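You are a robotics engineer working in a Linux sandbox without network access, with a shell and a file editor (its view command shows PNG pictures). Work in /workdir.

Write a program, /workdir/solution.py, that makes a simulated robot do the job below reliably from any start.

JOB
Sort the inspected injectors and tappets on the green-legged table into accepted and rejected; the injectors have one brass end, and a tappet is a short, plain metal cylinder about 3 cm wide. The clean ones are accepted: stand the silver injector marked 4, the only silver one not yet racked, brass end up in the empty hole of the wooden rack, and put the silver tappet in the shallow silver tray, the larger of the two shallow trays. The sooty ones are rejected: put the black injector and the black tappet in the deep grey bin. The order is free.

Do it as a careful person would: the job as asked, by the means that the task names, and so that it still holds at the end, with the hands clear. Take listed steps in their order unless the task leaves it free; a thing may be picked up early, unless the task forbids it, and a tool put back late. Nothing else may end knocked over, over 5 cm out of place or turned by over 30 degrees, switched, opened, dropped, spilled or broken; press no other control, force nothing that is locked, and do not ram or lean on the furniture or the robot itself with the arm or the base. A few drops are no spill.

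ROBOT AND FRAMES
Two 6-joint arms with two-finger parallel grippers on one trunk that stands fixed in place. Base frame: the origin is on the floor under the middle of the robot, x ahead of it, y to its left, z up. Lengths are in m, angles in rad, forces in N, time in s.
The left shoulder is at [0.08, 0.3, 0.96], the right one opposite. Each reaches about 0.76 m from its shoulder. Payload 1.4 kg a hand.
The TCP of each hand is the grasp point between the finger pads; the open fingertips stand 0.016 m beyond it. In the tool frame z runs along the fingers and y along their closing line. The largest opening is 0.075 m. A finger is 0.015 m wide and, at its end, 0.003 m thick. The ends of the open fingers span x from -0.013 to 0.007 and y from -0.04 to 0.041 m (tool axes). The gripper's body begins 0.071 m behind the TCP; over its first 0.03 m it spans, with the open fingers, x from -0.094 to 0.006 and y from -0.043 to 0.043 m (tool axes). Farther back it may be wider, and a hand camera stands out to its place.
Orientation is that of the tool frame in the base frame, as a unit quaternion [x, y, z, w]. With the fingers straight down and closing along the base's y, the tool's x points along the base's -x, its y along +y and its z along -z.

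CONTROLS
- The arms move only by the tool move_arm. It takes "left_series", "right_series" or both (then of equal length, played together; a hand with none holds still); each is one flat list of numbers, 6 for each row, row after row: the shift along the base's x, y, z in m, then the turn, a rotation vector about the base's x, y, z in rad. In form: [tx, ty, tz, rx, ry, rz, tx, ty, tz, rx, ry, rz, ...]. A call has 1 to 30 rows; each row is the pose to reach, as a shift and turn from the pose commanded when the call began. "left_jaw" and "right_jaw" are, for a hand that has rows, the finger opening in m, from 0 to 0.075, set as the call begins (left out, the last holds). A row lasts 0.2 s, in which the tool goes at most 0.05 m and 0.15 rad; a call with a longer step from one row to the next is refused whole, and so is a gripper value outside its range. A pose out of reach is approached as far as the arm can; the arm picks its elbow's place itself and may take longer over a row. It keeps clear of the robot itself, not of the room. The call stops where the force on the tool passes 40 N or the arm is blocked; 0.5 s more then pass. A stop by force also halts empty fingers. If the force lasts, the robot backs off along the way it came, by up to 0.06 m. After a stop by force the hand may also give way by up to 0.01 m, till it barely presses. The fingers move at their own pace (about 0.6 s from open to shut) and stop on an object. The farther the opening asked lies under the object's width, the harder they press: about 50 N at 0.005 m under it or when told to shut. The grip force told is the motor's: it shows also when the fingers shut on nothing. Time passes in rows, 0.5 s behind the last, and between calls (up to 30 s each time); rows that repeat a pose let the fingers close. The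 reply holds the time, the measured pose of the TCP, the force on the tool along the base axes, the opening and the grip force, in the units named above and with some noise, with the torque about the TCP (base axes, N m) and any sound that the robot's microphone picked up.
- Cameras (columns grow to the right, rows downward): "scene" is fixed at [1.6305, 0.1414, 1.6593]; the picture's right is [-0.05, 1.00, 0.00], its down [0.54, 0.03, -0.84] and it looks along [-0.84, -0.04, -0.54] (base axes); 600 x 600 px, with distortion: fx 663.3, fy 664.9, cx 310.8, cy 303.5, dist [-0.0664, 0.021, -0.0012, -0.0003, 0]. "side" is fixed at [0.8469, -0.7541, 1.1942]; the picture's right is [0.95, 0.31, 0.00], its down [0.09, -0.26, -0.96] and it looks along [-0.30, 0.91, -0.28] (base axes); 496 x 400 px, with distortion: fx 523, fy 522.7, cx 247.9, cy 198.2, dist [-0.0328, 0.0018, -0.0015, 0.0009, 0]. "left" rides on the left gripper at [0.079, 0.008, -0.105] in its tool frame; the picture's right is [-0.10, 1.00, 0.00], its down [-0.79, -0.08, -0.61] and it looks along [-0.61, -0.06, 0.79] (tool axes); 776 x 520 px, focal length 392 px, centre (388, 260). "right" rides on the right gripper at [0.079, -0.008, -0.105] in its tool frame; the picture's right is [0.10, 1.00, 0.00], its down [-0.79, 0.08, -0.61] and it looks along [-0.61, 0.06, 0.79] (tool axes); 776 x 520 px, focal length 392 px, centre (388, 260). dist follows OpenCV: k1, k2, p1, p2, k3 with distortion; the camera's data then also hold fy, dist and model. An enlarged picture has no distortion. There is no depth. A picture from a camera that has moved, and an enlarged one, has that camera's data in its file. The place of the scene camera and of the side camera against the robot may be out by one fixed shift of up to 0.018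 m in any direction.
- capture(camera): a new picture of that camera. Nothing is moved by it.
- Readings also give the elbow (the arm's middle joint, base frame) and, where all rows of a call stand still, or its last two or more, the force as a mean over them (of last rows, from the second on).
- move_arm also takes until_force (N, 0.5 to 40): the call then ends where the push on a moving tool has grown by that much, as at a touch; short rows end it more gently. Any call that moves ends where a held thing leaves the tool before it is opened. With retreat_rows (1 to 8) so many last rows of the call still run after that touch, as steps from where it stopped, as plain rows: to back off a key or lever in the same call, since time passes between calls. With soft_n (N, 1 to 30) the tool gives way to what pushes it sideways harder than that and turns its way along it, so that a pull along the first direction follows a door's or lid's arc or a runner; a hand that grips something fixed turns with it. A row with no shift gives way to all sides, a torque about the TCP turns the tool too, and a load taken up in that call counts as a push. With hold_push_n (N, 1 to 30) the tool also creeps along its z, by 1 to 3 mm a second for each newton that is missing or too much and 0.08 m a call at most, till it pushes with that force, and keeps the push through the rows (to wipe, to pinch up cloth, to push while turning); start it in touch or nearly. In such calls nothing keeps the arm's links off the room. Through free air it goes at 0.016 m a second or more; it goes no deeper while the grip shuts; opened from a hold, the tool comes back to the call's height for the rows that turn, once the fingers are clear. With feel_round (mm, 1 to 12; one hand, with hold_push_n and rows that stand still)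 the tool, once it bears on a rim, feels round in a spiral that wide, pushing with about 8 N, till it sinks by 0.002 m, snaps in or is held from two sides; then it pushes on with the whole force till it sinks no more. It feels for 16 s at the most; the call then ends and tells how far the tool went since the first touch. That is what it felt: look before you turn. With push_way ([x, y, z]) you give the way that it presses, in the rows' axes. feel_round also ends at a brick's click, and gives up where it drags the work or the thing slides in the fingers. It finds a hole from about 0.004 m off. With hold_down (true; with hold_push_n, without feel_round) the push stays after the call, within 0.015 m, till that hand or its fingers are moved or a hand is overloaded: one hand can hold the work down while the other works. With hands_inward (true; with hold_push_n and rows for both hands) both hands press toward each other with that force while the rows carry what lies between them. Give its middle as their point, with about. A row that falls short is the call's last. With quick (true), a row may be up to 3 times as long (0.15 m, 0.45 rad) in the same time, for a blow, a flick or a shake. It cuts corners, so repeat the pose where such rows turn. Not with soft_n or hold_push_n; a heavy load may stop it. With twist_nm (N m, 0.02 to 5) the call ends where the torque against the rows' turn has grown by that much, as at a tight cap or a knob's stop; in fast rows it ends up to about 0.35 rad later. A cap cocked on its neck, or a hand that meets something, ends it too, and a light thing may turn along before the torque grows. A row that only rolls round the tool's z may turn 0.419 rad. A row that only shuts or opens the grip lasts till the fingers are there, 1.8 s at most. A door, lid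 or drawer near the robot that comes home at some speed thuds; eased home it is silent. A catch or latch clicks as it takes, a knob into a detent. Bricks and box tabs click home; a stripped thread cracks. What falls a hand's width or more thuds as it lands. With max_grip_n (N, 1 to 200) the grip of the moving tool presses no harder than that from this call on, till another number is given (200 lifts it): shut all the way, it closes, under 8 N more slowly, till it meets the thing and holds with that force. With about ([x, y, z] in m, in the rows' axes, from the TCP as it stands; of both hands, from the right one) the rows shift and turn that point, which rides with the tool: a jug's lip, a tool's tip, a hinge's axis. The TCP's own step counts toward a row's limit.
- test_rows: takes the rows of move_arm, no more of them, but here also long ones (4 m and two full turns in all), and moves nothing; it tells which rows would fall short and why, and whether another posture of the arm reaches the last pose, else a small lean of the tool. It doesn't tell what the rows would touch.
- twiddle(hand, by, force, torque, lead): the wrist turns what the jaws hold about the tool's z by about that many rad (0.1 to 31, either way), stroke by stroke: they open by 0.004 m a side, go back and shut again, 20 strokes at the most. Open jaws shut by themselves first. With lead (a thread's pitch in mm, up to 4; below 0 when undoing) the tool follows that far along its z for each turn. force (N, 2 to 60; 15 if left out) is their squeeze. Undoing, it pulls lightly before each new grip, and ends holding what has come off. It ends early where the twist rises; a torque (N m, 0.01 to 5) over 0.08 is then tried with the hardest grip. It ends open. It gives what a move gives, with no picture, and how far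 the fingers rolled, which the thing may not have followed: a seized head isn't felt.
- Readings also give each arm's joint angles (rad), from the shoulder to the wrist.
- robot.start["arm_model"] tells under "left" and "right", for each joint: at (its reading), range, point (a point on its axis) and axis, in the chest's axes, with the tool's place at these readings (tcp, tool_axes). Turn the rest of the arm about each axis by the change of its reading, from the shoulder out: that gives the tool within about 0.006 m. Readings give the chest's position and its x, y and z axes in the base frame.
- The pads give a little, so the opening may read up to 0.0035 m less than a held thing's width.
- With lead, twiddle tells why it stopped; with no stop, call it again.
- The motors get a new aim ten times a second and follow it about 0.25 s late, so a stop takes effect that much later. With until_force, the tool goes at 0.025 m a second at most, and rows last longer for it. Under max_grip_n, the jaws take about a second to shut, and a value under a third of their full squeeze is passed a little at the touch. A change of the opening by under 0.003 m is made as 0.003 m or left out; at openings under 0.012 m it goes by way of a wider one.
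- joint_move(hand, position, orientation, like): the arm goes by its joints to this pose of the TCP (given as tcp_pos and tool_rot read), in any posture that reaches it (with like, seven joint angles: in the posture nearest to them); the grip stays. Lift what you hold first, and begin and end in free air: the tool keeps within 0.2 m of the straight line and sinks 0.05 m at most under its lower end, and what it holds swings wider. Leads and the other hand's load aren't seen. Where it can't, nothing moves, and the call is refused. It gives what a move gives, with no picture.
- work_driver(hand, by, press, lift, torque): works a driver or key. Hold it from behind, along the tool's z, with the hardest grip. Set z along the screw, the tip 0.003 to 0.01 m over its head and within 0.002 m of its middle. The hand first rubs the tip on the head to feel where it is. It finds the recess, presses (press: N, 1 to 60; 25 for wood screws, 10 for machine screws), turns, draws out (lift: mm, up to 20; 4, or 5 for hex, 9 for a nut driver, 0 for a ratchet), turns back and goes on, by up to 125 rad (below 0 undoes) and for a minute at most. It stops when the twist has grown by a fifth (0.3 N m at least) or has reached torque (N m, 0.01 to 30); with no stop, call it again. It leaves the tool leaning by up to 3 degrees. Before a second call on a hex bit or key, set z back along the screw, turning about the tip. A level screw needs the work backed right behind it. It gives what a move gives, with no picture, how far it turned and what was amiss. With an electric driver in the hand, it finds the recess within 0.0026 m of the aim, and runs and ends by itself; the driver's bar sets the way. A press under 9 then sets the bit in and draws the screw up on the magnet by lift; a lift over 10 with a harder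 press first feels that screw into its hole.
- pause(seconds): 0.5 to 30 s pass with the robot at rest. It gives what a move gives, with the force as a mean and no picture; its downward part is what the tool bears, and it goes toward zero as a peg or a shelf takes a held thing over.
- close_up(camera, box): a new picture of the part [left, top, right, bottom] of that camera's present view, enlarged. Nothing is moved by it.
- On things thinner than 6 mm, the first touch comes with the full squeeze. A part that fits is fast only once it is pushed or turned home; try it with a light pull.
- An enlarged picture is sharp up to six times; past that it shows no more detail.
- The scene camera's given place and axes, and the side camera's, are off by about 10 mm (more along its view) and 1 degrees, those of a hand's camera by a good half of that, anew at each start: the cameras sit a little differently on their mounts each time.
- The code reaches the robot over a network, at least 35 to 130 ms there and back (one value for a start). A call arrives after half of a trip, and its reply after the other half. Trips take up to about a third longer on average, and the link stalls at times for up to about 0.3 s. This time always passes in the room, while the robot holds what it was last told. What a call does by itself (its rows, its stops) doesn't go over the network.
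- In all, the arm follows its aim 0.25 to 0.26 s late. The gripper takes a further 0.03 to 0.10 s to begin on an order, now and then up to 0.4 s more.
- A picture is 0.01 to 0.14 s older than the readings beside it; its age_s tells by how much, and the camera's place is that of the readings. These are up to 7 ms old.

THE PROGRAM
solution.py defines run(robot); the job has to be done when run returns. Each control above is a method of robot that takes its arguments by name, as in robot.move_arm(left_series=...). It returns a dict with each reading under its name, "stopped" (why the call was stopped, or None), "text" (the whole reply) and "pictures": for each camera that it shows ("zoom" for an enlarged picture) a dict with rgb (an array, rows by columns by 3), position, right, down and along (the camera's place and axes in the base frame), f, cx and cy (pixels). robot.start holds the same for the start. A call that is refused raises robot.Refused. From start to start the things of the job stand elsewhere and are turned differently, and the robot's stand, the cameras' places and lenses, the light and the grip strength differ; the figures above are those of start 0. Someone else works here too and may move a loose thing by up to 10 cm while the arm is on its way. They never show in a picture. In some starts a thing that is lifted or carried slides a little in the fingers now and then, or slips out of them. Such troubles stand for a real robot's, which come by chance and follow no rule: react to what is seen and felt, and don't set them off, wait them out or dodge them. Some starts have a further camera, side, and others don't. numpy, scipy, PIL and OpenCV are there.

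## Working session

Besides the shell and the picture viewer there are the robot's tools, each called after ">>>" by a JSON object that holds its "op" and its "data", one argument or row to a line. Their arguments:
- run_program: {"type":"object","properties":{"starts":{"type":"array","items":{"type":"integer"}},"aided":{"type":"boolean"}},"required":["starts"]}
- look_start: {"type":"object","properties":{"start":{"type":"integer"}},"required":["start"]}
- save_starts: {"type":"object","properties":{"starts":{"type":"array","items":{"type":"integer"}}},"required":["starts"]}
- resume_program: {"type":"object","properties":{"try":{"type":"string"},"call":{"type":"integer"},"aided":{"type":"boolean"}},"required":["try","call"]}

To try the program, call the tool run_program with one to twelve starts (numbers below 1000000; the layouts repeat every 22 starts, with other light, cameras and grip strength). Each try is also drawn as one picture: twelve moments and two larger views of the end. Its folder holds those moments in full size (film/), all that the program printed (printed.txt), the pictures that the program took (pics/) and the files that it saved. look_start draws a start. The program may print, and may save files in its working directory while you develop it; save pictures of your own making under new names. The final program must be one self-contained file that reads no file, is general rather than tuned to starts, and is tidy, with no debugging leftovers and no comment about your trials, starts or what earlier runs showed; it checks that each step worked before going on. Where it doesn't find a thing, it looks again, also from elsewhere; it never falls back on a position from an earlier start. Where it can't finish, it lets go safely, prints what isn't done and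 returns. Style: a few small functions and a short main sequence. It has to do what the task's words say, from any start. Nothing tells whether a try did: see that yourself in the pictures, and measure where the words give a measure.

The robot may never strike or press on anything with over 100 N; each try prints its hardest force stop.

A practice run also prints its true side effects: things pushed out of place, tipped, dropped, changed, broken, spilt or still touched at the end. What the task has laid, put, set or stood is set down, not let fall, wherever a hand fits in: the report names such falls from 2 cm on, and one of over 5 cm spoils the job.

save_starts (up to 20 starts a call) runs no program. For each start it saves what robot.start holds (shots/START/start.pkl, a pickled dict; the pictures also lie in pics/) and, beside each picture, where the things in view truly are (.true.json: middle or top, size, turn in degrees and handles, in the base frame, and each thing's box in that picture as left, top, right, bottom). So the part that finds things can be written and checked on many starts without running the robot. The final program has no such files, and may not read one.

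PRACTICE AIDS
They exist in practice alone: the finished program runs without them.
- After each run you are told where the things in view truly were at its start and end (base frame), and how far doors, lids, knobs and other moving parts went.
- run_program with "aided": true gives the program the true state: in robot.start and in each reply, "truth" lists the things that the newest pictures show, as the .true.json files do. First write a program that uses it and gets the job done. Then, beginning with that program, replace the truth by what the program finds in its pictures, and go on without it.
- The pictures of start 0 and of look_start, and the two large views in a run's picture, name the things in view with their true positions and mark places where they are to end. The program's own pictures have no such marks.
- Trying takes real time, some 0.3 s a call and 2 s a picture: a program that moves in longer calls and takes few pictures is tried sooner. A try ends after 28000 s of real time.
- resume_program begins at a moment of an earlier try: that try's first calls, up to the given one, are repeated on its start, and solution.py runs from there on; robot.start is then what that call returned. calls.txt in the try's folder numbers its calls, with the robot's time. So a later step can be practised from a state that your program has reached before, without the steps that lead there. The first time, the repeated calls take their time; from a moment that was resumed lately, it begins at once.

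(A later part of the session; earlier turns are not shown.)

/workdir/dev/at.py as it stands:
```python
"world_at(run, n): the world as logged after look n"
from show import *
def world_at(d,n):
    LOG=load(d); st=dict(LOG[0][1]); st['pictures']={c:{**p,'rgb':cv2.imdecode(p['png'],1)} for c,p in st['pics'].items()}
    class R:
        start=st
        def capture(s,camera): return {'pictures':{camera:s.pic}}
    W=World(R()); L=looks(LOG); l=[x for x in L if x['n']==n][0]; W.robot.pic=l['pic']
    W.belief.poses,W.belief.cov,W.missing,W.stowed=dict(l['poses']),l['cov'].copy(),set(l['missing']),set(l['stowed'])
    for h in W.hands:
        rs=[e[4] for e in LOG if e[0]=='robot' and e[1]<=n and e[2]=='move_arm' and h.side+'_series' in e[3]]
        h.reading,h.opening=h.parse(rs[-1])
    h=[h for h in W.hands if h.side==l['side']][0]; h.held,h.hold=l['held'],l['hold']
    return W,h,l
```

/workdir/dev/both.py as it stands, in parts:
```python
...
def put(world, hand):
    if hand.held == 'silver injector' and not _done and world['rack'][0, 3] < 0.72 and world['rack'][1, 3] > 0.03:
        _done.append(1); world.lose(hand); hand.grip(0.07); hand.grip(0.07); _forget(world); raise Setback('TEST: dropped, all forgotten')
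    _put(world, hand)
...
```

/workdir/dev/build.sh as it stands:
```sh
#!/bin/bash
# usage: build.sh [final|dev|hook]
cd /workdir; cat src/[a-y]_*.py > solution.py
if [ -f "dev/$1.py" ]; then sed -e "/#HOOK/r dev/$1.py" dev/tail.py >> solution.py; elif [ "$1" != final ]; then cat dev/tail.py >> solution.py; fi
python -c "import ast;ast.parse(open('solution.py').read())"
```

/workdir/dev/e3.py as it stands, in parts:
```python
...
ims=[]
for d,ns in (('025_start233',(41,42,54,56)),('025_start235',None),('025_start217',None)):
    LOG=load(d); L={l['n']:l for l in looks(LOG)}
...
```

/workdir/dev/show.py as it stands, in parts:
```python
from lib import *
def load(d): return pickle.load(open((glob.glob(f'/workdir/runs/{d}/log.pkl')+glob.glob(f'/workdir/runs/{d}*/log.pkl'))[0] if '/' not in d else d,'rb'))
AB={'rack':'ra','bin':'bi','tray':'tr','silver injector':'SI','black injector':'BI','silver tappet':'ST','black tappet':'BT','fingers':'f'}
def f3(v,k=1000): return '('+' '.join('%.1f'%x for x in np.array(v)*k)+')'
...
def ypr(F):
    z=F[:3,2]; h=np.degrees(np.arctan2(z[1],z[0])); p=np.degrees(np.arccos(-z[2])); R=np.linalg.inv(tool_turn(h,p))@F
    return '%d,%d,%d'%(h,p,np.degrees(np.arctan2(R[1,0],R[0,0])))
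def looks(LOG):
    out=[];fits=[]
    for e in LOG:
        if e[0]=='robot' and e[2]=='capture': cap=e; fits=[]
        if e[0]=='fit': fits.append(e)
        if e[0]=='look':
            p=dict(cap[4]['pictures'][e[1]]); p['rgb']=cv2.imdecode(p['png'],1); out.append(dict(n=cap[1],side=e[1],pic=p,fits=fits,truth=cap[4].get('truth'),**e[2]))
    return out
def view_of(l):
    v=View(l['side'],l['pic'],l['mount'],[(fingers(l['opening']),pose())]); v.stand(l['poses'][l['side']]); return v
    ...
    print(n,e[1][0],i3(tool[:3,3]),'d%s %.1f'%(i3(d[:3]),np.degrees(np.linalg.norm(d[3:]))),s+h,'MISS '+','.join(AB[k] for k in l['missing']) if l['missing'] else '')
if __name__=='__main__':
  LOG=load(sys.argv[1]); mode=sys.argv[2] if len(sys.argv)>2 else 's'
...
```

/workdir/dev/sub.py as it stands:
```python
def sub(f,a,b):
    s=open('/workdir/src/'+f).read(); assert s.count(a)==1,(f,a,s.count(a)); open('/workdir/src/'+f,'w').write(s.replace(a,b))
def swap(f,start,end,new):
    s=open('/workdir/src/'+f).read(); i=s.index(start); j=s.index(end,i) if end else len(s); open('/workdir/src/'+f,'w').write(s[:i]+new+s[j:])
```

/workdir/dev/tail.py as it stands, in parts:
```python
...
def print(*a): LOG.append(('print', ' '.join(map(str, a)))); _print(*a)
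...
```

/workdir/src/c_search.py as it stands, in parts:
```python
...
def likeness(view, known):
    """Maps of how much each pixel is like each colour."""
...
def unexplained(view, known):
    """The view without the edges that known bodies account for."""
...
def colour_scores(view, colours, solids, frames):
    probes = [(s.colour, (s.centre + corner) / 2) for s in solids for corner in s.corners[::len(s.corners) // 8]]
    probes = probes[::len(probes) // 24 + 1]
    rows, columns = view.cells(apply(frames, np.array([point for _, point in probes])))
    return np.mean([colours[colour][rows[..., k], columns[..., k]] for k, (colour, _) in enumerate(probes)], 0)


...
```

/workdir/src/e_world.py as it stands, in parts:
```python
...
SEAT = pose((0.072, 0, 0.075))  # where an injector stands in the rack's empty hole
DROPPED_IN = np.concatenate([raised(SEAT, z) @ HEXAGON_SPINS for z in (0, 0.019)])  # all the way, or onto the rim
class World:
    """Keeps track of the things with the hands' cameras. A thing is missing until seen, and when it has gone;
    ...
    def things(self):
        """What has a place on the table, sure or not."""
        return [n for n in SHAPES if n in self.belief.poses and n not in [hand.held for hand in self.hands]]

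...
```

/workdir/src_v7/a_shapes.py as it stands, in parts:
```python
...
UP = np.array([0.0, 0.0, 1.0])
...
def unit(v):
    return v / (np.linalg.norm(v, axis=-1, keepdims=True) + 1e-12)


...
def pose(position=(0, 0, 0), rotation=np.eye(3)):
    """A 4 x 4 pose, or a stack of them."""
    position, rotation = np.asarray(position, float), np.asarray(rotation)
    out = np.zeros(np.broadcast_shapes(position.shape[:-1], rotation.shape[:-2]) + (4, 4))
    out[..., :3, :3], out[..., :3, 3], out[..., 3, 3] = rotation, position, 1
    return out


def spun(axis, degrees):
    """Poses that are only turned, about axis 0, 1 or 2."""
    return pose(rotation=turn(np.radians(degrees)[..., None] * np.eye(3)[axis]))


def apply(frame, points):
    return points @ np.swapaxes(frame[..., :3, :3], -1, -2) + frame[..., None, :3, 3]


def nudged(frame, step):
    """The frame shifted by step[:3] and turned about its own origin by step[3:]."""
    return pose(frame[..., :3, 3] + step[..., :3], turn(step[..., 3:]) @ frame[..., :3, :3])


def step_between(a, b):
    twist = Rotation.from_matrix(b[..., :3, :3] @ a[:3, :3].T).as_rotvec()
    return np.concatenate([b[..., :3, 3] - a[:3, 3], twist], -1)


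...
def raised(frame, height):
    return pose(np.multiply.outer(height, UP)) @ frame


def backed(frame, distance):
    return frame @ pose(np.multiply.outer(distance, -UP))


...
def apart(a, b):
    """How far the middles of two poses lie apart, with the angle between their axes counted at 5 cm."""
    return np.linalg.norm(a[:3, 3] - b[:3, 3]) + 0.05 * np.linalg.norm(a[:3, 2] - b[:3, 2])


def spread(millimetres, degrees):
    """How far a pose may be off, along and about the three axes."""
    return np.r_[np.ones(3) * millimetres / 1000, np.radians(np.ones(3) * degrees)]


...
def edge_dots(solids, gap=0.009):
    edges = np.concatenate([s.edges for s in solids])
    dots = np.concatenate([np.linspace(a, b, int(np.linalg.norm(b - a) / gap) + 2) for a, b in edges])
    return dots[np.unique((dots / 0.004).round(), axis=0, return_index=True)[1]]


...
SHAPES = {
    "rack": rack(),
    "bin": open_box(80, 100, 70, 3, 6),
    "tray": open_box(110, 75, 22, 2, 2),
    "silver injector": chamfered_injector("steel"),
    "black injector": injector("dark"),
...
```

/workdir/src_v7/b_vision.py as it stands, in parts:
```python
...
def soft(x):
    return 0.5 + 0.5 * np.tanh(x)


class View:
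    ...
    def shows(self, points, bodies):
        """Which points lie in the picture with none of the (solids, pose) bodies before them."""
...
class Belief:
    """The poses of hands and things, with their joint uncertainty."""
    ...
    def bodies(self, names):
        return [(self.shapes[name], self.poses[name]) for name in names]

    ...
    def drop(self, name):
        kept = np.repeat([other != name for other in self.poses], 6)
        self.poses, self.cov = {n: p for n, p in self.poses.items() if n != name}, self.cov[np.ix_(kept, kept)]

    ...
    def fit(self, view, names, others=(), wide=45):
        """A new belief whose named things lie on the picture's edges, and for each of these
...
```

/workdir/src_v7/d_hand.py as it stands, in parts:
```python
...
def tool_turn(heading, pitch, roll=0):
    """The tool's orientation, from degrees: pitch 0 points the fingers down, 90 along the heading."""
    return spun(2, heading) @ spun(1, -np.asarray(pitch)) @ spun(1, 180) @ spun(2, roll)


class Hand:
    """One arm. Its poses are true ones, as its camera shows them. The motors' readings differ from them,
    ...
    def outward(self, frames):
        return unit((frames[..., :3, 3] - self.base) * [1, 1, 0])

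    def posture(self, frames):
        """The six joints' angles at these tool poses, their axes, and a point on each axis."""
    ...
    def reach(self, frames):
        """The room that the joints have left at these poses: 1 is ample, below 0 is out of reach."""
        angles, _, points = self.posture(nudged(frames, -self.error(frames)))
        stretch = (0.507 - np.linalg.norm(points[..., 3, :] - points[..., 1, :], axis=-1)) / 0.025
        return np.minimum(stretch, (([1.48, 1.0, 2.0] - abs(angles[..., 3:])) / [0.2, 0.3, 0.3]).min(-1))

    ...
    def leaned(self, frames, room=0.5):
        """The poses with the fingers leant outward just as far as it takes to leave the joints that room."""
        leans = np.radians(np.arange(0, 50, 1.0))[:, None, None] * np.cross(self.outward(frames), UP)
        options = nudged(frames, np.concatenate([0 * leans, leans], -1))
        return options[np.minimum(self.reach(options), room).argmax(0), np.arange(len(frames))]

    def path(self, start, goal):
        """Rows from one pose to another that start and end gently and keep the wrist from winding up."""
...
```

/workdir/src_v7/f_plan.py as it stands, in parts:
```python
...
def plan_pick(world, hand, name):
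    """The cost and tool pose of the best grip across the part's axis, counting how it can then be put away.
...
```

View /workdir/out/m.png

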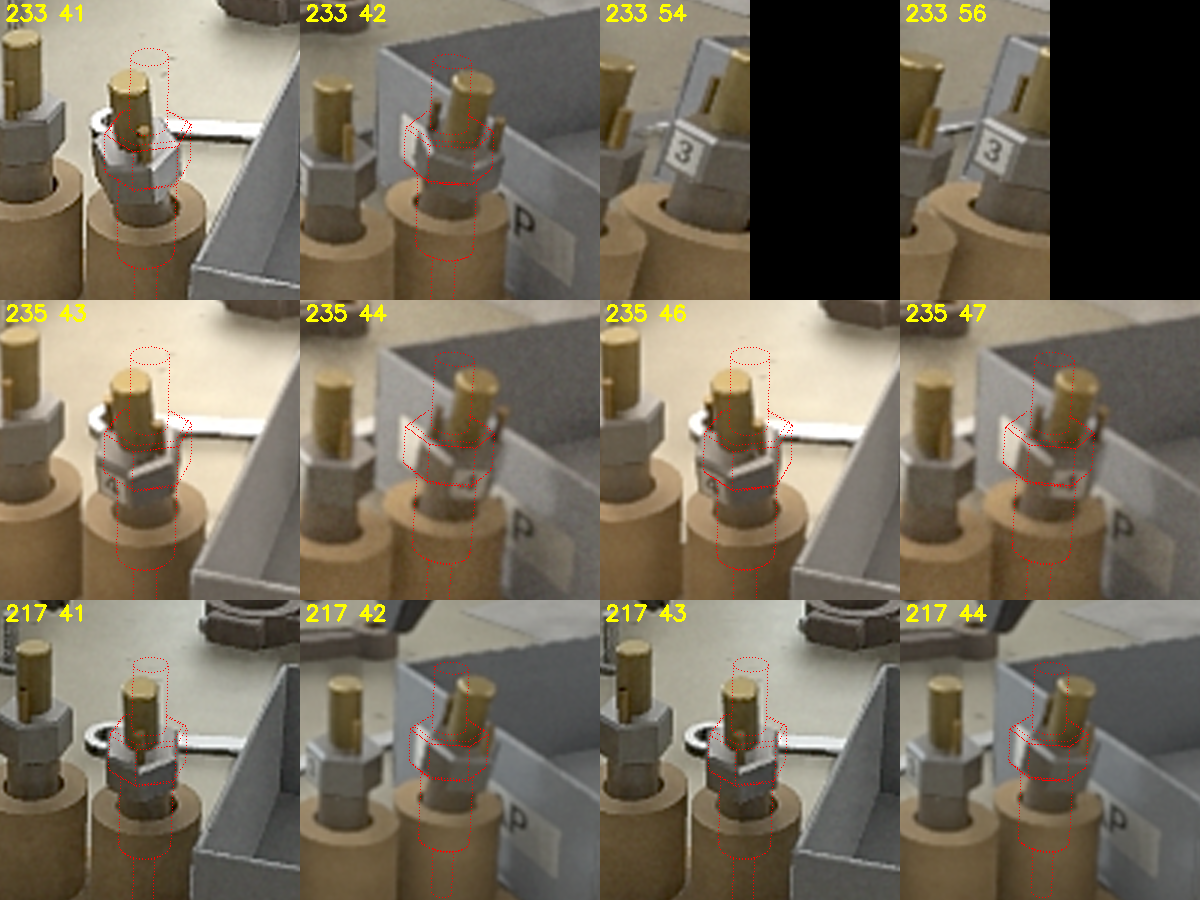

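```bash
cd /workdir && cp -r src src_v8 && cd dev && cat > e4.py <<'E'
from show import *
from multiprocessing import Pool
name='silver injector'
def leaning(n,spins,deg=11):
    return np.array([SEAT@pose(-0.033*UP)@spun(2,a)@spun(1,deg)@pose(0.033*UP)@spun(2,s) for a in np.arange(n)*360/n for s in spins])
SETS={'old':(DROPPED_IN,0.2,2),'tilt6':(DROPPED_IN,6,6),'l6':(np.r_[DROPPED_IN,leaning(6,(0,30))],3,2)}
def one(d):
    LOG=load(d+'/log.pkl'); out=[]; L=[l for l in looks(LOG) if not(l['held'] or 'rack' in l['missing'] or l['poses'][l['side']][2,3]<1.04)]
    if d[-12:] in ('025_start217','025_start233','025_start235'): ls=[('lean',l) for l in L if l['n']>40][:20]
    else: ls=[('full',l) for l in L if name in l['stowed']][:1]+[('empty',l) for l in L if name not in l['stowed'] and name not in l['missing']][-2:]
    for kind,l in ls:
        W=World.__new__(World); W.hands=[]; W.belief=Belief(SHAPES); W.belief.poses,W.belief.cov=dict(l['poses']),l['cov'].copy()
        if name in W.belief.poses: W.belief.drop(name)
        W.missing=set(l['missing'])|{name}; view=view_of(l)
        known=W.belief.bodies([n for n in W.things() if n not in W.missing]); colours,view=likeness(view,known),unexplained(view,known)
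        row=[kind,d[-3:],l['n']]
        for k,(S,lean,wd) in SETS.items():
            best=0; seats=W['rack']@S
            for f in seats:
                b=copy.copy(W.belief); b.put(name,f,spread((100,100,.3),(lean,lean,15))); b,sc=b.fit(view,[name],known,wd); fr=b.poses[name]
                shown=view.shows(apply(fr,edge_dots(SHAPES[name])),known).mean()
                s=sc[name][0]*np.sqrt(shown)*soft((colour_scores(view,colours,SHAPES[name],fr)-.35)/.1)
                if np.linalg.norm((fr-seats[0])[:2,3])<.013: best=max(best,s)
            row.append(best)
        out.append(row)
    return out
if __name__=='__main__':
    R=sum(Pool(2).map(one,[x[:-8] for x in sorted(glob.glob('/workdir/runs/01[3-6]_start*/log.pkl')+glob.glob('/workdir/runs/025_start2[13][357]/log.pkl'))],1),[])
    pickle.dump(R,open('/workdir/out/e4.pkl','wb'))
    for kind in ('lean','full','empty'):
        A=np.array([r[3:] for r in R if r[0]==kind]); print(kind,len(A))
        for k,c in zip(SETS,A.T): print('  ',k,np.round(100*np.percentile(c,[0,10,25,50,75,90,97,100])))
E
time python e4.py
```

```text
lean 60
   old [ 0.  0. 16. 22. 26. 31. 34. 37.]
   tilt6 [ 0.  0. 16. 24. 30. 35. 37. 38.]
   l6 [ 0.  0. 23. 31. 40. 42. 43. 46.]
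full 7
   old [33. 34. 35. 37. 39. 40. 42. 42.]
   tilt6 [31. 34. 36. 36. 42. 43. 43. 43.]
   l6 [34. 35. 37. 37. 39. 42. 44. 45.]
empty 63
   old [ 0.  0.  2.  7. 10. 14. 16. 17.]
   tilt6 [ 0.  0.  0.  1.  9. 12. 15. 16.]
   l6 [ 0.  1.  6. 10. 13. 15. 16. 18.]
real	5m32.001s
user	9m3.493s
sys	0m10.577s
```

```bash
cd /workdir/dev && sed -i 's/h.parse(rs\[-1\])/h.parse(rs[-1] if rs else st)/' at.py && time python e5.py
```

```text
100 49 rBI c2.8 99,43,-7 [ 0.6  0.3 -0.8 -2. ] -> c3.6 -66,39,11 [ 0.7  0.6  0.4 -1.6]
101 44 rBI c2.3 -65,47,5 [ 0.7  0.4 -0.2 -1.8] -> c2.5 -62,47,9 [ 0.7  0.7  0.4 -1.7]
109 49 rBI c5.7 -61,47,2 [ 0.7  0.6  0.3 -1. ] -> c5.7 -60,47,3 [ 0.7  0.6  0.4 -1. ]
114 33 rBI c6.8 95,47,-3 [ 0.6  0.5  0.2 -1.6] -> c6.8 93,46,-6 [ 0.7  0.7  0.5 -1.4]
114 69 lST c2.9 -55,40,0 [ 0.1  0.2  0.3 -0. ] -> c2.7 -55,40,0 [0.2 0.3 0.4 0. ]
114 96 rSI c8.3 -7,16,-139 [ 0.3  0.2  0.  -0.9] -> c8.9 -2,17,-133 [ 0.5  0.5  0.3 -0.8]
121 50 rBI c4.6 90,47,-6 [ 0.6  0.4  0.2 -0.7] -> c4.7 88,46,-8 [ 0.7  0.6  0.3 -0.6]
131 70 rBI c5.6 -61,46,2 [ 0.7  0.5  0.2 -1.1] -> c5.6 -60,46,4 [ 0.7  0.7  0.4 -1. ]
132 123 rSI c14.5 57,18,163 [-0.1 -0.1  0.   0.1] -> c15.7 63,18,170 [-0.1 -0.1  0.   0.1]
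133 117 rSI c15.1 0,8,0 [ 0.8  0.6  0.3 -1.2] -> c15.1 -1,9,-1 [ 0.9  0.7  0.4 -1.2]
133 151 rSI c5.2 -87,20,-175 [ 1.1  0.6 -0.1 -2. ] -> c5.5 -80,21,-168 [ 1.5  1.1  0.4 -1.8]
133 202 rSI c4.8 -86,19,179 [ 1.2  0.8  0.1 -2. ] -> c4.9 -81,19,-174 [ 1.5  1.1  0.4 -1.5]
135 143 rSI c2.5 -93,10,178 [ 0.8  0.3 -0.5 -2.1] -> c2.7 -72,11,-158 [ 1.5  1.1  0.5 -1.4]
136 63 lST c2.6 -56,40,0 [ 0.2  0.3  0.4 -0. ] -> c2.5 -57,41,0 [0.2 0.3 0.4 0. ]
136 151 lSI c7.2 -101,13,-179 [ 1.1  0.8  0.1 -1.7] -> c7.2 -94,13,-171 [ 1.3  1.1  0.5 -1.6]
217 183 rBT c12.9 54,26,179 [ 0.5  0.4  0.2 -0.5] -> c13.1 1,46,0 [2.9 2.9 2.9 2.9]
232 75 rBI c3.0 -72,44,4 [ 0.6  0.3 -0.8 -2. ] -> c3.5 -67,41,10 [ 0.7  0.6  0.4 -1.6]
232 80 rBI c3.4 -70,45,6 [ 0.6  0.3 -0.8 -2. ] -> c4.1 -66,42,11 [ 0.7  0.5  0.3 -1.7]
232 80 rBI c3.4 -70,45,6 [ 0.6  0.3 -0.8 -2. ] -> c4.1 -66,42,11 [ 0.7  0.5  0.3 -1.7]
233 68 rBI c2.7 -64,46,6 [ 0.6  0.4 -0.2 -1.8] -> c2.9 -61,47,9 [ 0.7  0.7  0.4 -1.7]
real	2m24.336s
user	3m56.788s
sys	0m14.720s
```

```bash
cd /workdir/dev && cat > e6.py <<'E'
from at import *
from multiprocessing import Pool
def one(a):
    d,n,s,nm=a
    W,h,l=world_at(d,n); h={x.side:x for x in W.hands}[s]
    for x in W.hands: x.held=None
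    c,g=plan_pick(W,h,nm); o='%s %s '%(d,ypr(g))
    for b,r in ((.1,.02),(.08,.035),(.07,.04),(.06,.05)):
        f=raised(backed(g,b),r)[None]; f2=h.leaned(f); o+=' | %.1f>%.2f lean%d'%(h.reach(f)[0],h.reach(f2)[0],np.degrees(np.linalg.norm(step_between(f[0],f2[0])[3:])))
    if d=='025_start232':
        for k in range(5):
            h.vain_grips.append(g); c,g=plan_pick(W,h,nm); o+='\n    %.1f %s'%(c,ypr(g))
    return o
B,S='black injector','silver injector'
if __name__=='__main__':
  for o in Pool(2).map(one,[('013_start100',49,'right',B),('013_start101',44,'right',B),('013_start109',49,'right',B),('014_start114',33,'right',B),('014_start121',50,'right',B),('015_start133',151,'right',S),('015_start135',143,'right',S),('025_start232',75,'right',B),('025_start233',68,'right',B)]): print(o)
E
python e6.py
```

```text
013_start100 -66,39,11  | -1.6>0.23 lean48 | -1.5>0.36 lean48 | -1.5>0.43 lean48 | -1.4>0.49 lean48
013_start101 -62,47,9  | -1.7>0.48 lean8 | -1.5>0.56 lean7 | -1.4>0.55 lean6 | -1.4>0.55 lean6
013_start109 -60,47,3  | -1.0>0.52 lean6 | -0.8>0.53 lean6 | -0.7>0.54 lean6 | -0.7>0.54 lean6
014_start114 93,46,-6  | -1.4>0.56 lean6 | -1.3>0.56 lean6 | -0.8>0.56 lean5 | -0.9>0.53 lean5
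014_start121 88,46,-8  | -0.6>0.51 lean6 | -0.5>0.52 lean6 | -0.4>0.53 lean6 | -0.5>0.54 lean6
015_start133 -80,21,-168  | -1.8>0.64 lean9 | -1.3>0.62 lean8 | -1.1>0.58 lean7 | -1.0>0.59 lean7
015_start135 -72,11,-158  | -1.4>0.62 lean8 | -1.1>0.56 lean7 | -0.9>0.67 lean7 | -1.0>0.67 lean7
025_start232 -67,41,10  | -1.6>0.08 lean48 | -1.5>0.22 lean48 | -1.5>0.29 lean48 | -1.4>0.36 lean48
    3.9 94,39,-12
    5.5 -67,40,10
    5.9 94,39,-12
    6.1 90,19,-14
    6.1 -64,19,11
025_start233 -61,47,9  | -1.7>0.45 lean8 | -1.5>0.56 lean7 | -1.4>0.53 lean6 | -1.4>0.53 lean6
```

```bash
cd /workdir/dev && cat > e7.py <<'E'
from at import *
np.set_printoptions(precision=2)
for d,n in (('025_start232',75),('013_start100',49)):
    W,h,l=world_at(d,n); h=W.hands[0]
    c,g=plan_pick(W,h,'black injector'); print(ypr(g),h.posture(g)[0]); cl,gl=plan_pick(W,W.hands[1],'black injector'); print('left',cl)
    for b,r in ((.1,.02),(.08,.0),(.09,0),(.1,0)):
        f=raised(backed(g,b),r); ax=np.cross(h.outward(f),UP)
        F=nudged(f,np.c_[np.zeros((12,3)),np.radians(np.arange(0,48,4))[:,None]*ax]); print(b,r,h.reach(F))
    f=raised(backed(g,.1),.02); st=step_between(f,tool_turn(0,35))*[0,0,0,1,1,1]; st=unit(st)
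    print('neutral',h.reach(nudged(f,np.radians(np.arange(0,48,4))[:,None]*st)))
    o=np.degrees(np.arctan2(*h.outward(f)[1::-1]))
    for p in (60,90):
      st=unit(step_between(f,tool_turn(o,p))*[0,0,0,1,1,1])
      print('out',p,h.reach(nudged(f,np.radians(np.arange(0,48,4))[:,None]*st)))
    ax=unit(np.cross(f[:3,2],h.outward(f))); print('swing',h.reach(nudged(f,np.c_[np.zeros((12,3)),np.radians(np.arange(0,48,4))[:,None]*ax])))
E
python e7.py
```

```text
-67,41,10 [ 0.4   0.72 -0.84 -1.22  0.72  1.77]
left 51.49625857958084
0.1 0.02 [-1.64 -0.56  0.05  0.03  0.02  0.01  0.   -0.    0.    0.01  0.03  0.05]
0.08 0.0 [-0.21  0.18  0.17  0.15  0.14  0.13  0.13  0.13  0.13  0.14  0.16  0.18]
0.09 0 [-0.56  0.12  0.11  0.09  0.08  0.07  0.06  0.06  0.07  0.08  0.09  0.11]
0.1 0 [-1.02  0.03  0.05  0.03  0.02  0.01  0.   -0.    0.    0.01  0.03  0.05]
neutral [-1.64 -1.29 -0.39  0.16  0.42  0.68  0.93  1.17  1.25  1.33  1.43  1.53]
out 60 [-1.64 -0.88 -0.04  0.52  0.79  0.78  0.78  0.8   0.83  0.89  0.96  1.05]
out 90 [-1.64 -0.75  0.12  0.65  0.55  0.47  0.41  0.36  0.34  0.34  0.37  0.42]
swing [-1.64 -0.33  0.47  0.68  0.89  0.96  1.    1.06  1.13  1.23  1.34  1.47]
-66,39,11 [ 0.39  0.69 -0.78 -1.23  0.68  1.74]
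left 52.59526734304443
0.1 0.02 [-1.64 -0.74  0.12  0.11  0.11  0.11  0.11  0.12  0.13  0.14  0.16  0.19]
0.08 0.0 [-0.35  0.25  0.24  0.23  0.23  0.23  0.23  0.24  0.25  0.27  0.29  0.32]
0.09 0 [-0.78  0.19  0.18  0.17  0.17  0.17  0.17  0.18  0.19  0.2   0.23  0.25]
0.1 0 [-1.47 -0.05  0.12  0.11  0.11  0.11  0.11  0.12  0.13  0.14  0.16  0.19]
neutral [-1.64 -1.43 -0.69 -0.03  0.29  0.55  0.8   1.04  1.27  1.38  1.47  1.57]
out 60 [-1.64 -1.39 -0.21  0.4   0.83  0.86  0.85  0.87  0.9   0.95  1.02  1.11]
out 90 [-1.64 -1.16 -0.01  0.65  0.63  0.55  0.49  0.44  0.41  0.41  0.43  0.48]
swing [-1.64 -0.5   0.52  0.72  0.93  1.05  1.1   1.15  1.23  1.33  1.44  1.57]
```

```bash
cd /workdir/dev && cat > e8.py <<'E'
from at import *
from multiprocessing import Pool
old=Hand.leaned
def new(self, frames, room=0.5):
    leans = np.radians(np.arange(0, 50, 1.0))[:, None, None] * unit(np.cross(frames[:, :3, 2], self.outward(frames)))
    options = nudged(frames, np.concatenate([0 * leans, leans], -1))
    return options[np.minimum(self.reach(options), room).argmax(0), np.arange(len(frames))]
def one(d):
    L=load(d); ls=[(e[1]) for e in L if e[0]=='robot' and e[2]=='capture']
    W,h,l=world_at(d,ls[-1]); H={x.side:x for x in W.hands}; last={}; out=[]; hov=[]
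    for e in L:
        if e[0]=='robot': n=e[1]
        if e[0]=='plan' and e[4][1] is not None and e[4][0]<16:
            h=H[e[2]]; F=np.array([raised(backed(e[4][1],.1),.02) if e[1]=='plan_pick' else raised(e[4][1],.08)]*2); F[1,2,3]=1.06; r=[]
            for f in (old,new):
                G=f(h,F); r+=[h.reach(G).min(),max(np.degrees(np.linalg.norm(step_between(a,b)[3:])) for a,b in zip(F,G))]
            hov.append([int(d.split('/')[-2][-3:]),n,e[1]=='plan_pick']+r)
        if e[0]=='go':
            h=H[e[1]]
            if e[1] in last and apart(last[e[1]],e[2])>.03:
                r=[]
                for f in (old,new):
                    Hand.leaned=f; P=h.path(last[e[1]],e[2]); r+=[h.reach(P).min()-min(h.reach(np.array([last[e[1]],e[2]])).min(),.6),len(P)]
                out.append([int(d.split('/')[-2][-3:]),n]+r)
            last[e[1]]=e[3]
    return out,hov
if __name__=='__main__':
    R=Pool(2).map(one,[d for d in sorted(glob.glob('/workdir/runs/0[12]*_start*/log.pkl')) if int(d.split('/')[-2][:3])>=13],1)
    A=np.array(sum([r[0] for r in R],[])); B=np.array(sum([r[1] for r in R],[])); np.set_printoptions(precision=2)
    q=[0,1,5,25,50,95,99,100]
    print(len(A),'old',np.percentile(A[:,2],q),'new',np.percentile(A[:,4],q),'rows diff',np.percentile(A[:,5]-A[:,3],q))
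    print(len(B),'reach old',np.percentile(B[:,3],q),'new',np.percentile(B[:,5],q)); print('lean old',np.percentile(B[:,4],q),'new',np.percentile(B[:,6],q))
    print(B[np.argsort(B[:,5]-B[:,3])[:6]]); print(B[np.argsort(B[:,5])[:6]]); print(A[np.argsort(A[:,3]-A[:,5])[:4]])
E
time python e8.py
```

```text
2005 old [-0.1  -0.07 -0.    0.    0.04  2.62  2.7   2.73] new [-0.1  -0.07 -0.    0.    0.05  2.62  2.7   2.73] rows diff [-13.    -8.68   0.     0.     0.     0.     0.     0.  ]
871 reach old [-0.19 -0.19  0.5   0.52  0.55  3.17  3.28  3.33] new [-0.17  0.5   0.5   0.52  0.56  3.17  3.28  3.33]
lean old [ 0.  0.  0.  8. 15. 20. 49. 49.] new [ 0.  0.  0.  8. 15. 20. 25. 26.]
[[132.    38.     1.     0.27  24.    -0.17  18.  ]
 [217.   183.     1.     0.61  19.     0.39  15.  ]
 [112.   140.     0.     0.66  10.     0.51   9.  ]
 [217.   123.     1.     0.52  19.     0.37  16.  ]
 [132.    95.     1.     0.18  11.     0.02   9.  ]
 [235.   246.     0.     0.66  15.     0.52  14.  ]]
[[132.    38.     1.     0.27  24.    -0.17  18.  ]
 [132.    95.     1.     0.18  11.     0.02   9.  ]
 [132.   123.     1.     0.13   6.     0.09   3.  ]
 [132.    66.     1.     0.2    6.     0.14   3.  ]
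 [217.   123.     1.     0.52  19.     0.37  16.  ]
 [217.   183.     1.     0.61  19.     0.39  15.  ]]
[[135.   189.     0.01  33.     0.01  33.  ]
 [136.    50.     0.15   7.     0.15   7.  ]
 [136.    47.     0.01  29.     0.01  29.  ]
 [136.    46.     0.03   8.     0.03   8.  ]]
real	0m52.675s
user	1m23.384s
sys	0m6.917s
```

```bash
cd /workdir/dev && python - <<'E'
from sub import *
sub('d_hand.py','''        """The poses with the fingers leant outward just as far as it takes to leave the joints that room."""
        leans = np.radians(np.arange(0, 50, 1.0))[:, None, None] * np.cross(self.outward(frames), UP)
''','''        """The poses with the fingers swung outward, or else upward, just enough to leave the joints that room."""
        axes = [unit(np.cross(way, self.outward(frames))) for way in (frames[:, :3, 2], -UP)]
        leans = np.concatenate([np.radians(np.arange(0, 50, 1.0))[:, None, None] * axis for axis in axes])
''')
E
sed -i 's/^old=Hand.leaned/new=Hand.leaned/; s/^def new(self/def old(self/; s/unit(np.cross(frames\[:, :3, 2\], self.outward(frames)))/np.cross(self.outward(frames), UP)/' e8.py && python e8.py; cd .. && dev/build.sh dev
```

```text
2005 old [-0.1  -0.07 -0.    0.    0.04  2.62  2.7   2.73] new [-0.1  -0.07 -0.    0.    0.05  2.62  2.7   2.73] rows diff [-13.    -8.68   0.     0.     0.     0.     0.     0.  ]
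871 reach old [-0.19 -0.19  0.5   0.52  0.55  3.17  3.28  3.33] new [0.13 0.5  0.5  0.52 0.56 3.17 3.28 3.33]
lean old [ 0.  0.  0.  8. 15. 20. 49. 49.] new [ 0.  0.  0.  8. 15. 20. 25. 26.]
[[112.   140.     0.     0.66  10.     0.51   9.  ]
 [235.   246.     0.     0.66  15.     0.52  14.  ]
 [108.   110.     0.     0.63  18.     0.51  18.  ]
 [217.   183.     1.     0.61  19.     0.51  19.  ]
 [119.    47.     1.     0.62   3.     0.52   2.  ]
 [233.   141.     0.     0.6   17.     0.51  16.  ]]
[[132.   123.     1.     0.13   6.     0.13   6.  ]
 [132.    95.     1.     0.18  11.     0.18  11.  ]
 [132.    66.     1.     0.2    6.     0.2    6.  ]
 [132.    38.     1.     0.27  24.     0.27  24.  ]
 [108.    80.     0.     0.59  19.     0.5   19.  ]
 [103.    12.     0.     0.54  10.     0.5   10.  ]]
[[135.   189.     0.01  33.     0.01  33.  ]
 [136.    50.     0.15   7.     0.15   7.  ]
 [136.    47.     0.01  29.     0.01  29.  ]
 [136.    46.     0.03   8.     0.03   8.  ]]
```

>>> {"op": "run_program", "data": {
  "starts": [232,290,297,298,299,305,307]
}}

```text
start 232: the program ran to its end; ended at 350 s after 133 calls; force stops 0; side effects: none; picture: runs/026_start232/film.png
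truly, at the start (base frame, m): diesel injector middle [0.595, -0.051, 0.902], turned 40.0 degrees; injector rack fourth hole top [0.69, -0.017, 0.855], turned -90.0 degrees; bucket tappet middle [0.542, 0.24, 0.862], turned 92.0 degrees; tappet tray middle [0.72, 0.28, 0.861], turned -90.0 degrees; sooty injector middle [0.547, -0.161, 0.864], turned -75.0 degrees; parts bin middle [0.715, -0.15, 0.885], turned -180.0 degrees; sooty tappet middle [0.563, -0.38, 0.862], turned 122.0 degrees; diesel injector middle [0.69, 0.127, 0.908], turned 180.0 degrees; diesel injector middle [0.69, 0.079, 0.908], turned -180.0 degrees; injector rack middle [0.69, 0.055, 0.875], turned -90.0 degrees; diesel injector middle [0.69, 0.031, 0.908], turned -180.0 degrees
truly, at the end (base frame, m): diesel injector middle [0.69, -0.019, 0.908], turned 32.0 degrees; injector rack fourth hole top [0.69, -0.017, 0.855], turned -90.0 degrees; bucket tappet middle [0.713, 0.281, 0.865], turned 105.0 degrees; tappet tray middle [0.72, 0.28, 0.861], turned -90.0 degrees; sooty injector middle [0.707, -0.168, 0.866], turned -31.0 degrees; parts bin middle [0.715, -0.15, 0.885], turned 180.0 degrees; sooty tappet middle [0.721, -0.101, 0.865], turned 140.0 degrees; diesel injector middle [0.69, 0.127, 0.908], turned 180.0 degrees; diesel injector middle [0.69, 0.079, 0.908], turned 180.0 degrees; diesel injector middle [0.69, 0.031, 0.908], turned 180.0 degrees; injector rack middle [0.69, 0.055, 0.875], turned -90.0 degrees; m-ten bolt middle [0.83, 0.17, 0.868], turned -90.0 degrees; m-ten bolt middle [0.83, 0.125, 0.868], turned -90.0 degrees
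the silver injector is in the rack
the black injector is in the bin
the black tappet is in the bin
the silver tappet is in the tray

start 290: the program ran to its end; ended at 365 s after 135 calls; force stops 0; side effects: none; picture: runs/026_start290/film.png
truly, at the start (base frame, m): diesel injector middle [0.594, -0.093, 0.902], turned -2.0 degrees; injector rack fourth hole top [0.69, -0.017, 0.855], turned -90.0 degrees; bucket tappet middle [0.647, 0.204, 0.862], turned -99.0 degrees; tappet tray middle [0.672, 0.324, 0.861], turned 8.0 degrees; sooty injector middle [0.521, -0.113, 0.864], turned 78.0 degrees; parts bin middle [0.715, -0.15, 0.885], turned -180.0 degrees; sooty tappet middle [0.596, -0.337, 0.862], turned -5.0 degrees; diesel injector middle [0.69, 0.127, 0.908], turned 180.0 degrees; diesel injector middle [0.69, 0.079, 0.908], turned -180.0 degrees; injector rack middle [0.69, 0.055, 0.875], turned -90.0 degrees; diesel injector middle [0.69, 0.031, 0.908], turned -180.0 degrees
truly, at the end (base frame, m): diesel injector middle [0.689, -0.019, 0.908], turned 9.0 degrees; injector rack fourth hole top [0.69, -0.017, 0.855], turned -90.0 degrees; bucket tappet middle [0.673, 0.321, 0.865], turned -28.0 degrees; tappet tray middle [0.672, 0.324, 0.861], turned 8.0 degrees; sooty injector middle [0.695, -0.183, 0.867], turned 1.0 degrees; parts bin middle [0.715, -0.15, 0.885], turned 180.0 degrees; sooty tappet middle [0.727, -0.115, 0.865], turned 6.0 degrees; diesel injector middle [0.69, 0.127, 0.908], turned 180.0 degrees; diesel injector middle [0.69, 0.079, 0.908], turned 180.0 degrees; diesel injector middle [0.69, 0.031, 0.908], turned 180.0 degrees; injector rack middle [0.69, 0.055, 0.875], turned -90.0 degrees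; m-ten bolt middle [0.83, 0.17, 0.868], turned -90.0 degrees; m-ten bolt middle [0.83, 0.125, 0.868], turned -90.0 degrees
the silver injector is in the rack
the black injector is in the bin
the black tappet is in the bin
the silver tappet is in the tray

start 297: the program ran to its end; ended at 384 s after 144 calls; force stops 0; side effects: none; picture: runs/026_start297/film.png
truly, at the start (base frame, m): diesel injector middle [0.507, 0.027, 0.902], turned 1.0 degrees; injector rack fourth hole top [0.69, 0.033, 0.855], turned -90.0 degrees; bucket tappet middle [0.586, 0.184, 0.862], turned -110.0 degrees; tappet tray middle [0.7, 0.381, 0.861], turned 78.0 degrees; sooty injector middle [0.572, -0.08, 0.864], turned -87.0 degrees; parts bin middle [0.715, -0.1, 0.885], turned -180.0 degrees; sooty tappet middle [0.519, -0.328, 0.862], turned -102.0 degrees; diesel injector middle [0.69, 0.177, 0.908], turned 180.0 degrees; diesel injector middle [0.69, 0.129, 0.908], turned -180.0 degrees; injector rack middle [0.69, 0.105, 0.875], turned -90.0 degrees; diesel injector middle [0.69, 0.081, 0.908], turned -180.0 degrees; m-ten bolt middle [0.83, 0.22, 0.868], turned -90.0 degrees
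truly, at the end (base frame, m): diesel injector middle [0.69, 0.031, 0.908], turned 27.0 degrees; injector rack fourth hole top [0.69, 0.033, 0.855], turned -90.0 degrees; bucket tappet middle [0.693, 0.366, 0.865], turned -83.0 degrees; tappet tray middle [0.7, 0.381, 0.861], turned 79.0 degrees; sooty injector middle [0.741, -0.084, 0.866], turned 172.0 degrees; parts bin middle [0.716, -0.1, 0.885], turned 180.0 degrees; sooty tappet middle [0.732, -0.133, 0.865], turned -100.0 degrees; diesel injector middle [0.69, 0.177, 0.908], turned 180.0 degrees; diesel injector middle [0.69, 0.129, 0.908], turned 180.0 degrees; diesel injector middle [0.69, 0.081, 0.908], turned 180.0 degrees; injector rack middle [0.69, 0.105, 0.875], turned -90.0 degrees; m-ten bolt middle [0.83, 0.175, 0.868], turned -90.0 degrees; m-ten bolt middle [0.83, 0.22, 0.868], turned -90.0 degrees
the silver injector is in the rack
the black injector is in the bin
the black tappet is in the bin
the silver tappet is in the tray

start 298: the program ran to its end; ended at 537 s after 212 calls; force stops 0; side effects: none; picture: runs/026_start298/film.png
truly, at the start (base frame, m): diesel injector middle [0.595, -0.051, 0.902], turned 40.0 degrees; injector rack fourth hole top [0.69, -0.017, 0.855], turned -90.0 degrees; bucket tappet middle [0.542, 0.24, 0.862], turned 92.0 degrees; tappet tray middle [0.72, 0.28, 0.861], turned -90.0 degrees; sooty injector middle [0.547, -0.161, 0.864], turned -75.0 degrees; parts bin middle [0.715, -0.15, 0.885], turned -180.0 degrees; sooty tappet middle [0.563, -0.38, 0.862], turned 122.0 degrees; diesel injector middle [0.69, 0.127, 0.908], turned 180.0 degrees; diesel injector middle [0.69, 0.079, 0.908], turned -180.0 degrees; injector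 rack middle [0.69, 0.055, 0.875], turned -90.0 degrees; diesel injector middle [0.69, 0.031, 0.908], turned -180.0 degrees; m-ten bolt middle [0.83, 0.17, 0.868], turned -90.0 degrees
truly, at the end (base frame, m): diesel injector middle [0.687, -0.017, 0.908], turned 8.0 degrees; injector rack fourth hole top [0.686, -0.017, 0.855], turned -91.0 degrees; bucket tappet middle [0.717, 0.283, 0.865], turned 103.0 degrees; tappet tray middle [0.72, 0.28, 0.861], turned -90.0 degrees; sooty injector middle [0.702, -0.157, 0.867], turned -1.0 degrees; parts bin middle [0.715, -0.15, 0.885], turned 180.0 degrees; sooty tappet middle [0.727, -0.11, 0.865], turned 134.0 degrees; diesel injector middle [0.689, 0.127, 0.908], turned 179.0 degrees; diesel injector middle [0.688, 0.079, 0.908], turned 179.0 degrees; diesel injector middle [0.687, 0.031, 0.908], turned 179.0 degrees; injector rack middle [0.687, 0.055, 0.875], turned -91.0 degrees; m-ten bolt middle [0.83, 0.17, 0.868], turned -90.0 degrees; m-ten bolt middle [0.83, 0.125, 0.868], turned -90.0 degrees
the right arm does not get to its place
the right arm does not get to its place
the right arm does not get to its place
the silver injector slipped out of the fingers
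the silver injector is in the rack
the black injector is in the bin
the black tappet is in the bin
the silver tappet is in the tray

start 299: the program ran to its end; ended at 342 s after 128 calls; force stops 0; side effects: none; picture: runs/026_start299/film.png
truly, at the start (base frame, m): diesel injector middle [0.54, -0.071, 0.902], turned 57.0 degrees; injector rack fourth hole top [0.69, -0.067, 0.855], turned -90.0 degrees; bucket tappet middle [0.645, 0.157, 0.862], turned -10.0 degrees; tappet tray middle [0.604, 0.322, 0.861], turned 31.0 degrees; sooty injector middle [0.557, -0.164, 0.864], turned -69.0 degrees; parts bin middle [0.715, -0.2, 0.885], turned -180.0 degrees; sooty tappet middle [0.526, -0.395, 0.862], turned -99.0 degrees; diesel injector middle [0.69, 0.077, 0.908], turned 180.0 degrees; diesel injector middle [0.69, 0.029, 0.908], turned -180.0 degrees; diesel injector middle [0.69, -0.019, 0.908], turned -180.0 degrees; injector rack middle [0.69, 0.005, 0.875], turned -90.0 degrees
truly, at the end (base frame, m): diesel injector middle [0.688, -0.068, 0.908], turned 36.0 degrees; injector rack fourth hole top [0.69, -0.067, 0.855], turned -90.0 degrees; bucket tappet middle [0.602, 0.325, 0.865], turned 17.0 degrees; tappet tray middle [0.604, 0.322, 0.861], turned 31.0 degrees; sooty injector middle [0.708, -0.223, 0.867], turned 9.0 degrees; parts bin middle [0.715, -0.2, 0.885], turned 180.0 degrees; sooty tappet middle [0.728, -0.158, 0.865], turned -83.0 degrees; diesel injector middle [0.69, 0.077, 0.908], turned 180.0 degrees; diesel injector middle [0.69, 0.029, 0.908], turned -180.0 degrees; diesel injector middle [0.69, -0.019, 0.908], turned -180.0 degrees; injector rack middle [0.69, 0.005, 0.875], turned -90.0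 degrees; m-ten bolt middle [0.83, 0.12, 0.868], turned -90.0 degrees
the silver injector is in the rack
the black injector is in the bin
the black tappet is in the bin
the silver tappet is in the tray

start 305: the program ran to its end; ended at 380 s after 145 calls; force stops 0; side effects: none; picture: runs/026_start305/film.png
truly, at the start (base frame, m): diesel injector middle [0.642, -0.096, 0.902], turned 47.0 degrees; injector rack fourth hole top [0.74, -0.067, 0.855], turned -90.0 degrees; bucket tappet middle [0.659, 0.257, 0.862], turned 147.0 degrees; tappet tray middle [0.77, 0.23, 0.861], turned -90.0 degrees; sooty injector middle [0.592, -0.245, 0.864], turned -169.0 degrees; parts bin middle [0.765, -0.2, 0.885], turned -180.0 degrees; sooty tappet middle [0.627, -0.348, 0.862], turned 155.0 degrees; diesel injector middle [0.74, 0.077, 0.908], turned 180.0 degrees; diesel injector middle [0.74, 0.029, 0.908], turned -180.0 degrees; diesel injector middle [0.74, -0.019, 0.908], turned -180.0 degrees
truly, at the end (base frame, m): diesel injector middle [0.741, -0.068, 0.908], turned 31.0 degrees; injector rack fourth hole top [0.74, -0.067, 0.855], turned -90.0 degrees; bucket tappet middle [0.73, 0.278, 0.865], turned 141.0 degrees; tappet tray middle [0.77, 0.23, 0.861], turned -90.0 degrees; sooty injector middle [0.77, -0.231, 0.867], turned 180.0 degrees; parts bin middle [0.765, -0.2, 0.885], turned 180.0 degrees; sooty tappet middle [0.774, -0.184, 0.865], turned 159.0 degrees; diesel injector middle [0.74, 0.077, 0.908], turned 180.0 degrees; diesel injector middle [0.74, -0.019, 0.908], turned -180.0 degrees; diesel injector middle [0.74, 0.029, 0.908], turned -180.0 degrees; injector rack middle [0.74, 0.005, 0.875], turned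 -90.0 degrees
the black injector is not where it was
the silver injector is in the rack
the black injector is in the bin
the black tappet is in the bin
the silver tappet is in the tray

start 307: the program ran to its end; ended at 489 s after 190 calls; force stops 0; side effects: none; picture: runs/026_start307/film.png
truly, at the start (base frame, m): diesel injector middle [0.546, -0.073, 0.902], turned 5.0 degrees; injector rack fourth hole top [0.69, -0.067, 0.855], turned -90.0 degrees; bucket tappet middle [0.564, 0.243, 0.862], turned -121.0 degrees; tappet tray middle [0.72, 0.23, 0.861], turned -90.0 degrees; sooty injector middle [0.585, -0.207, 0.864], turned -63.0 degrees; parts bin middle [0.715, -0.2, 0.885], turned -180.0 degrees; sooty tappet middle [0.659, -0.401, 0.862], turned -16.0 degrees; diesel injector middle [0.69, 0.077, 0.908], turned 180.0 degrees; diesel injector middle [0.69, 0.029, 0.908], turned -180.0 degrees; diesel injector middle [0.69, -0.019, 0.908], turned -180.0 degrees; injector rack middle [0.69, 0.005, 0.875], turned -90.0 degrees
truly, at the end (base frame, m): diesel injector middle [0.69, -0.06, 0.908], turned -14.0 degrees; injector rack fourth hole top [0.691, -0.059, 0.855], turned -89.0 degrees; bucket tappet middle [0.696, 0.235, 0.865], turned -122.0 degrees; tappet tray middle [0.72, 0.23, 0.861], turned -90.0 degrees; sooty injector middle [0.735, -0.204, 0.867], turned 3.0 degrees; parts bin middle [0.748, -0.187, 0.885], turned -179.0 degrees; sooty tappet middle [0.736, -0.157, 0.865], turned -41.0 degrees; diesel injector middle [0.691, -0.011, 0.908], turned -179.0 degrees; diesel injector middle [0.69, 0.085, 0.908], turned -179.0 degrees; diesel injector middle [0.69, 0.037, 0.908], turned -179.0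 degrees; injector rack middle [0.691, 0.013, 0.875], turned -89.0 degrees; spanner middle [0.842, -0.131, 0.853], turned -79.0 degrees; m-ten bolt middle [0.83, 0.12, 0.868], turned -90.0 degrees
the black tappet is not where it was
the right arm does not get to its place
the black tappet is not where it was
the right arm does not get to its place
the black tappet is not where it was
the silver injector is in the rack
the black injector is in the bin
the black tappet is in the bin
the silver tappet is in the tray
```

```bash
cd /workdir; cd dev; python show.py 026_start298 q 0 120 | cut -c1-150; python show.py 026_start307 q 0 400 | cut -c1-150
```

```text
15 == pick ['right', 'silver injector']
16   jaw 0.062 -> 0.062 0.1 
25   jaw 0.0 -> 0.03 49.9 
29 == put ['right']
40 PRINT the right arm does not get to its place
40 == put ['right']
50 PRINT the right arm does not get to its place
50 == put ['right']
61 PRINT the right arm does not get to its place
61 == put ['right']
67 PRINT the silver injector slipped out of the fingers
68   jaw 0.04 -> 0.0396 0.0 
71 == pick ['right', 'silver injector']
72   jaw 0.062 -> 0.0616 0.1 
82   jaw 0.0 -> 0.0264 50.2 
86 == put ['right']
112   jaw 0.04 -> 0.0404 0.0 
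14 == pick ['right', 'silver injector']
15   jaw 0.062 -> 0.062 0.1 
25   jaw 0.0 -> 0.0288 53.6 
29 == put ['right']
45   jaw 0.04 -> 0.04 0.0 
51 == pick ['right', 'black injector']
52   jaw 0.048 -> 0.048 0.1 
63   jaw 0.0 -> 0.0301 54.7 
66 == put ['right']
78   jaw 0.04 -> 0.04 0.1 
82 == pick ['right', 'black tappet']
83   jaw 0.054 -> 0.0539 0.1 
88 PRINT the black tappet is not where it was
90 == pick ['left', 'silver tappet']
91   jaw 0.054 -> 0.0539 0.0 
100   jaw 0.0 -> 0.0298 53.9 
103 == put ['left']
109   jaw 0.04 -> 0.0397 0.0 
114 == pick ['right', 'black tappet']
115   jaw 0.054 -> 0.0539 0.0 
122 PRINT the right arm does not get to its place
122 == pick ['right', 'black tappet']
123   jaw 0.054 -> 0.0539 0.0 
127 PRINT the black tappet is not where it was
130 == pick ['right', 'black tappet']
131   jaw 0.054 -> 0.0539 0.1 
145 PRINT the right arm does not get to its place
145 == pick ['right', 'black tappet']
146   jaw 0.054 -> 0.0539 0.1 
150 PRINT the black tappet is not where it was
150 == pick ['right', 'black tappet']
151   jaw 0.054 -> 0.0539 0.0 
169   jaw 0.0 -> 0.0288 53.6 
174 == put ['right']
183   jaw 0.04 -> 0.0397 0.1 
190 PRINT the silver injector is in the rack
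190 PRINT the black injector is in the bin
190 PRINT the black tappet is in the bin
190 PRINT the silver tappet is in the tray
```

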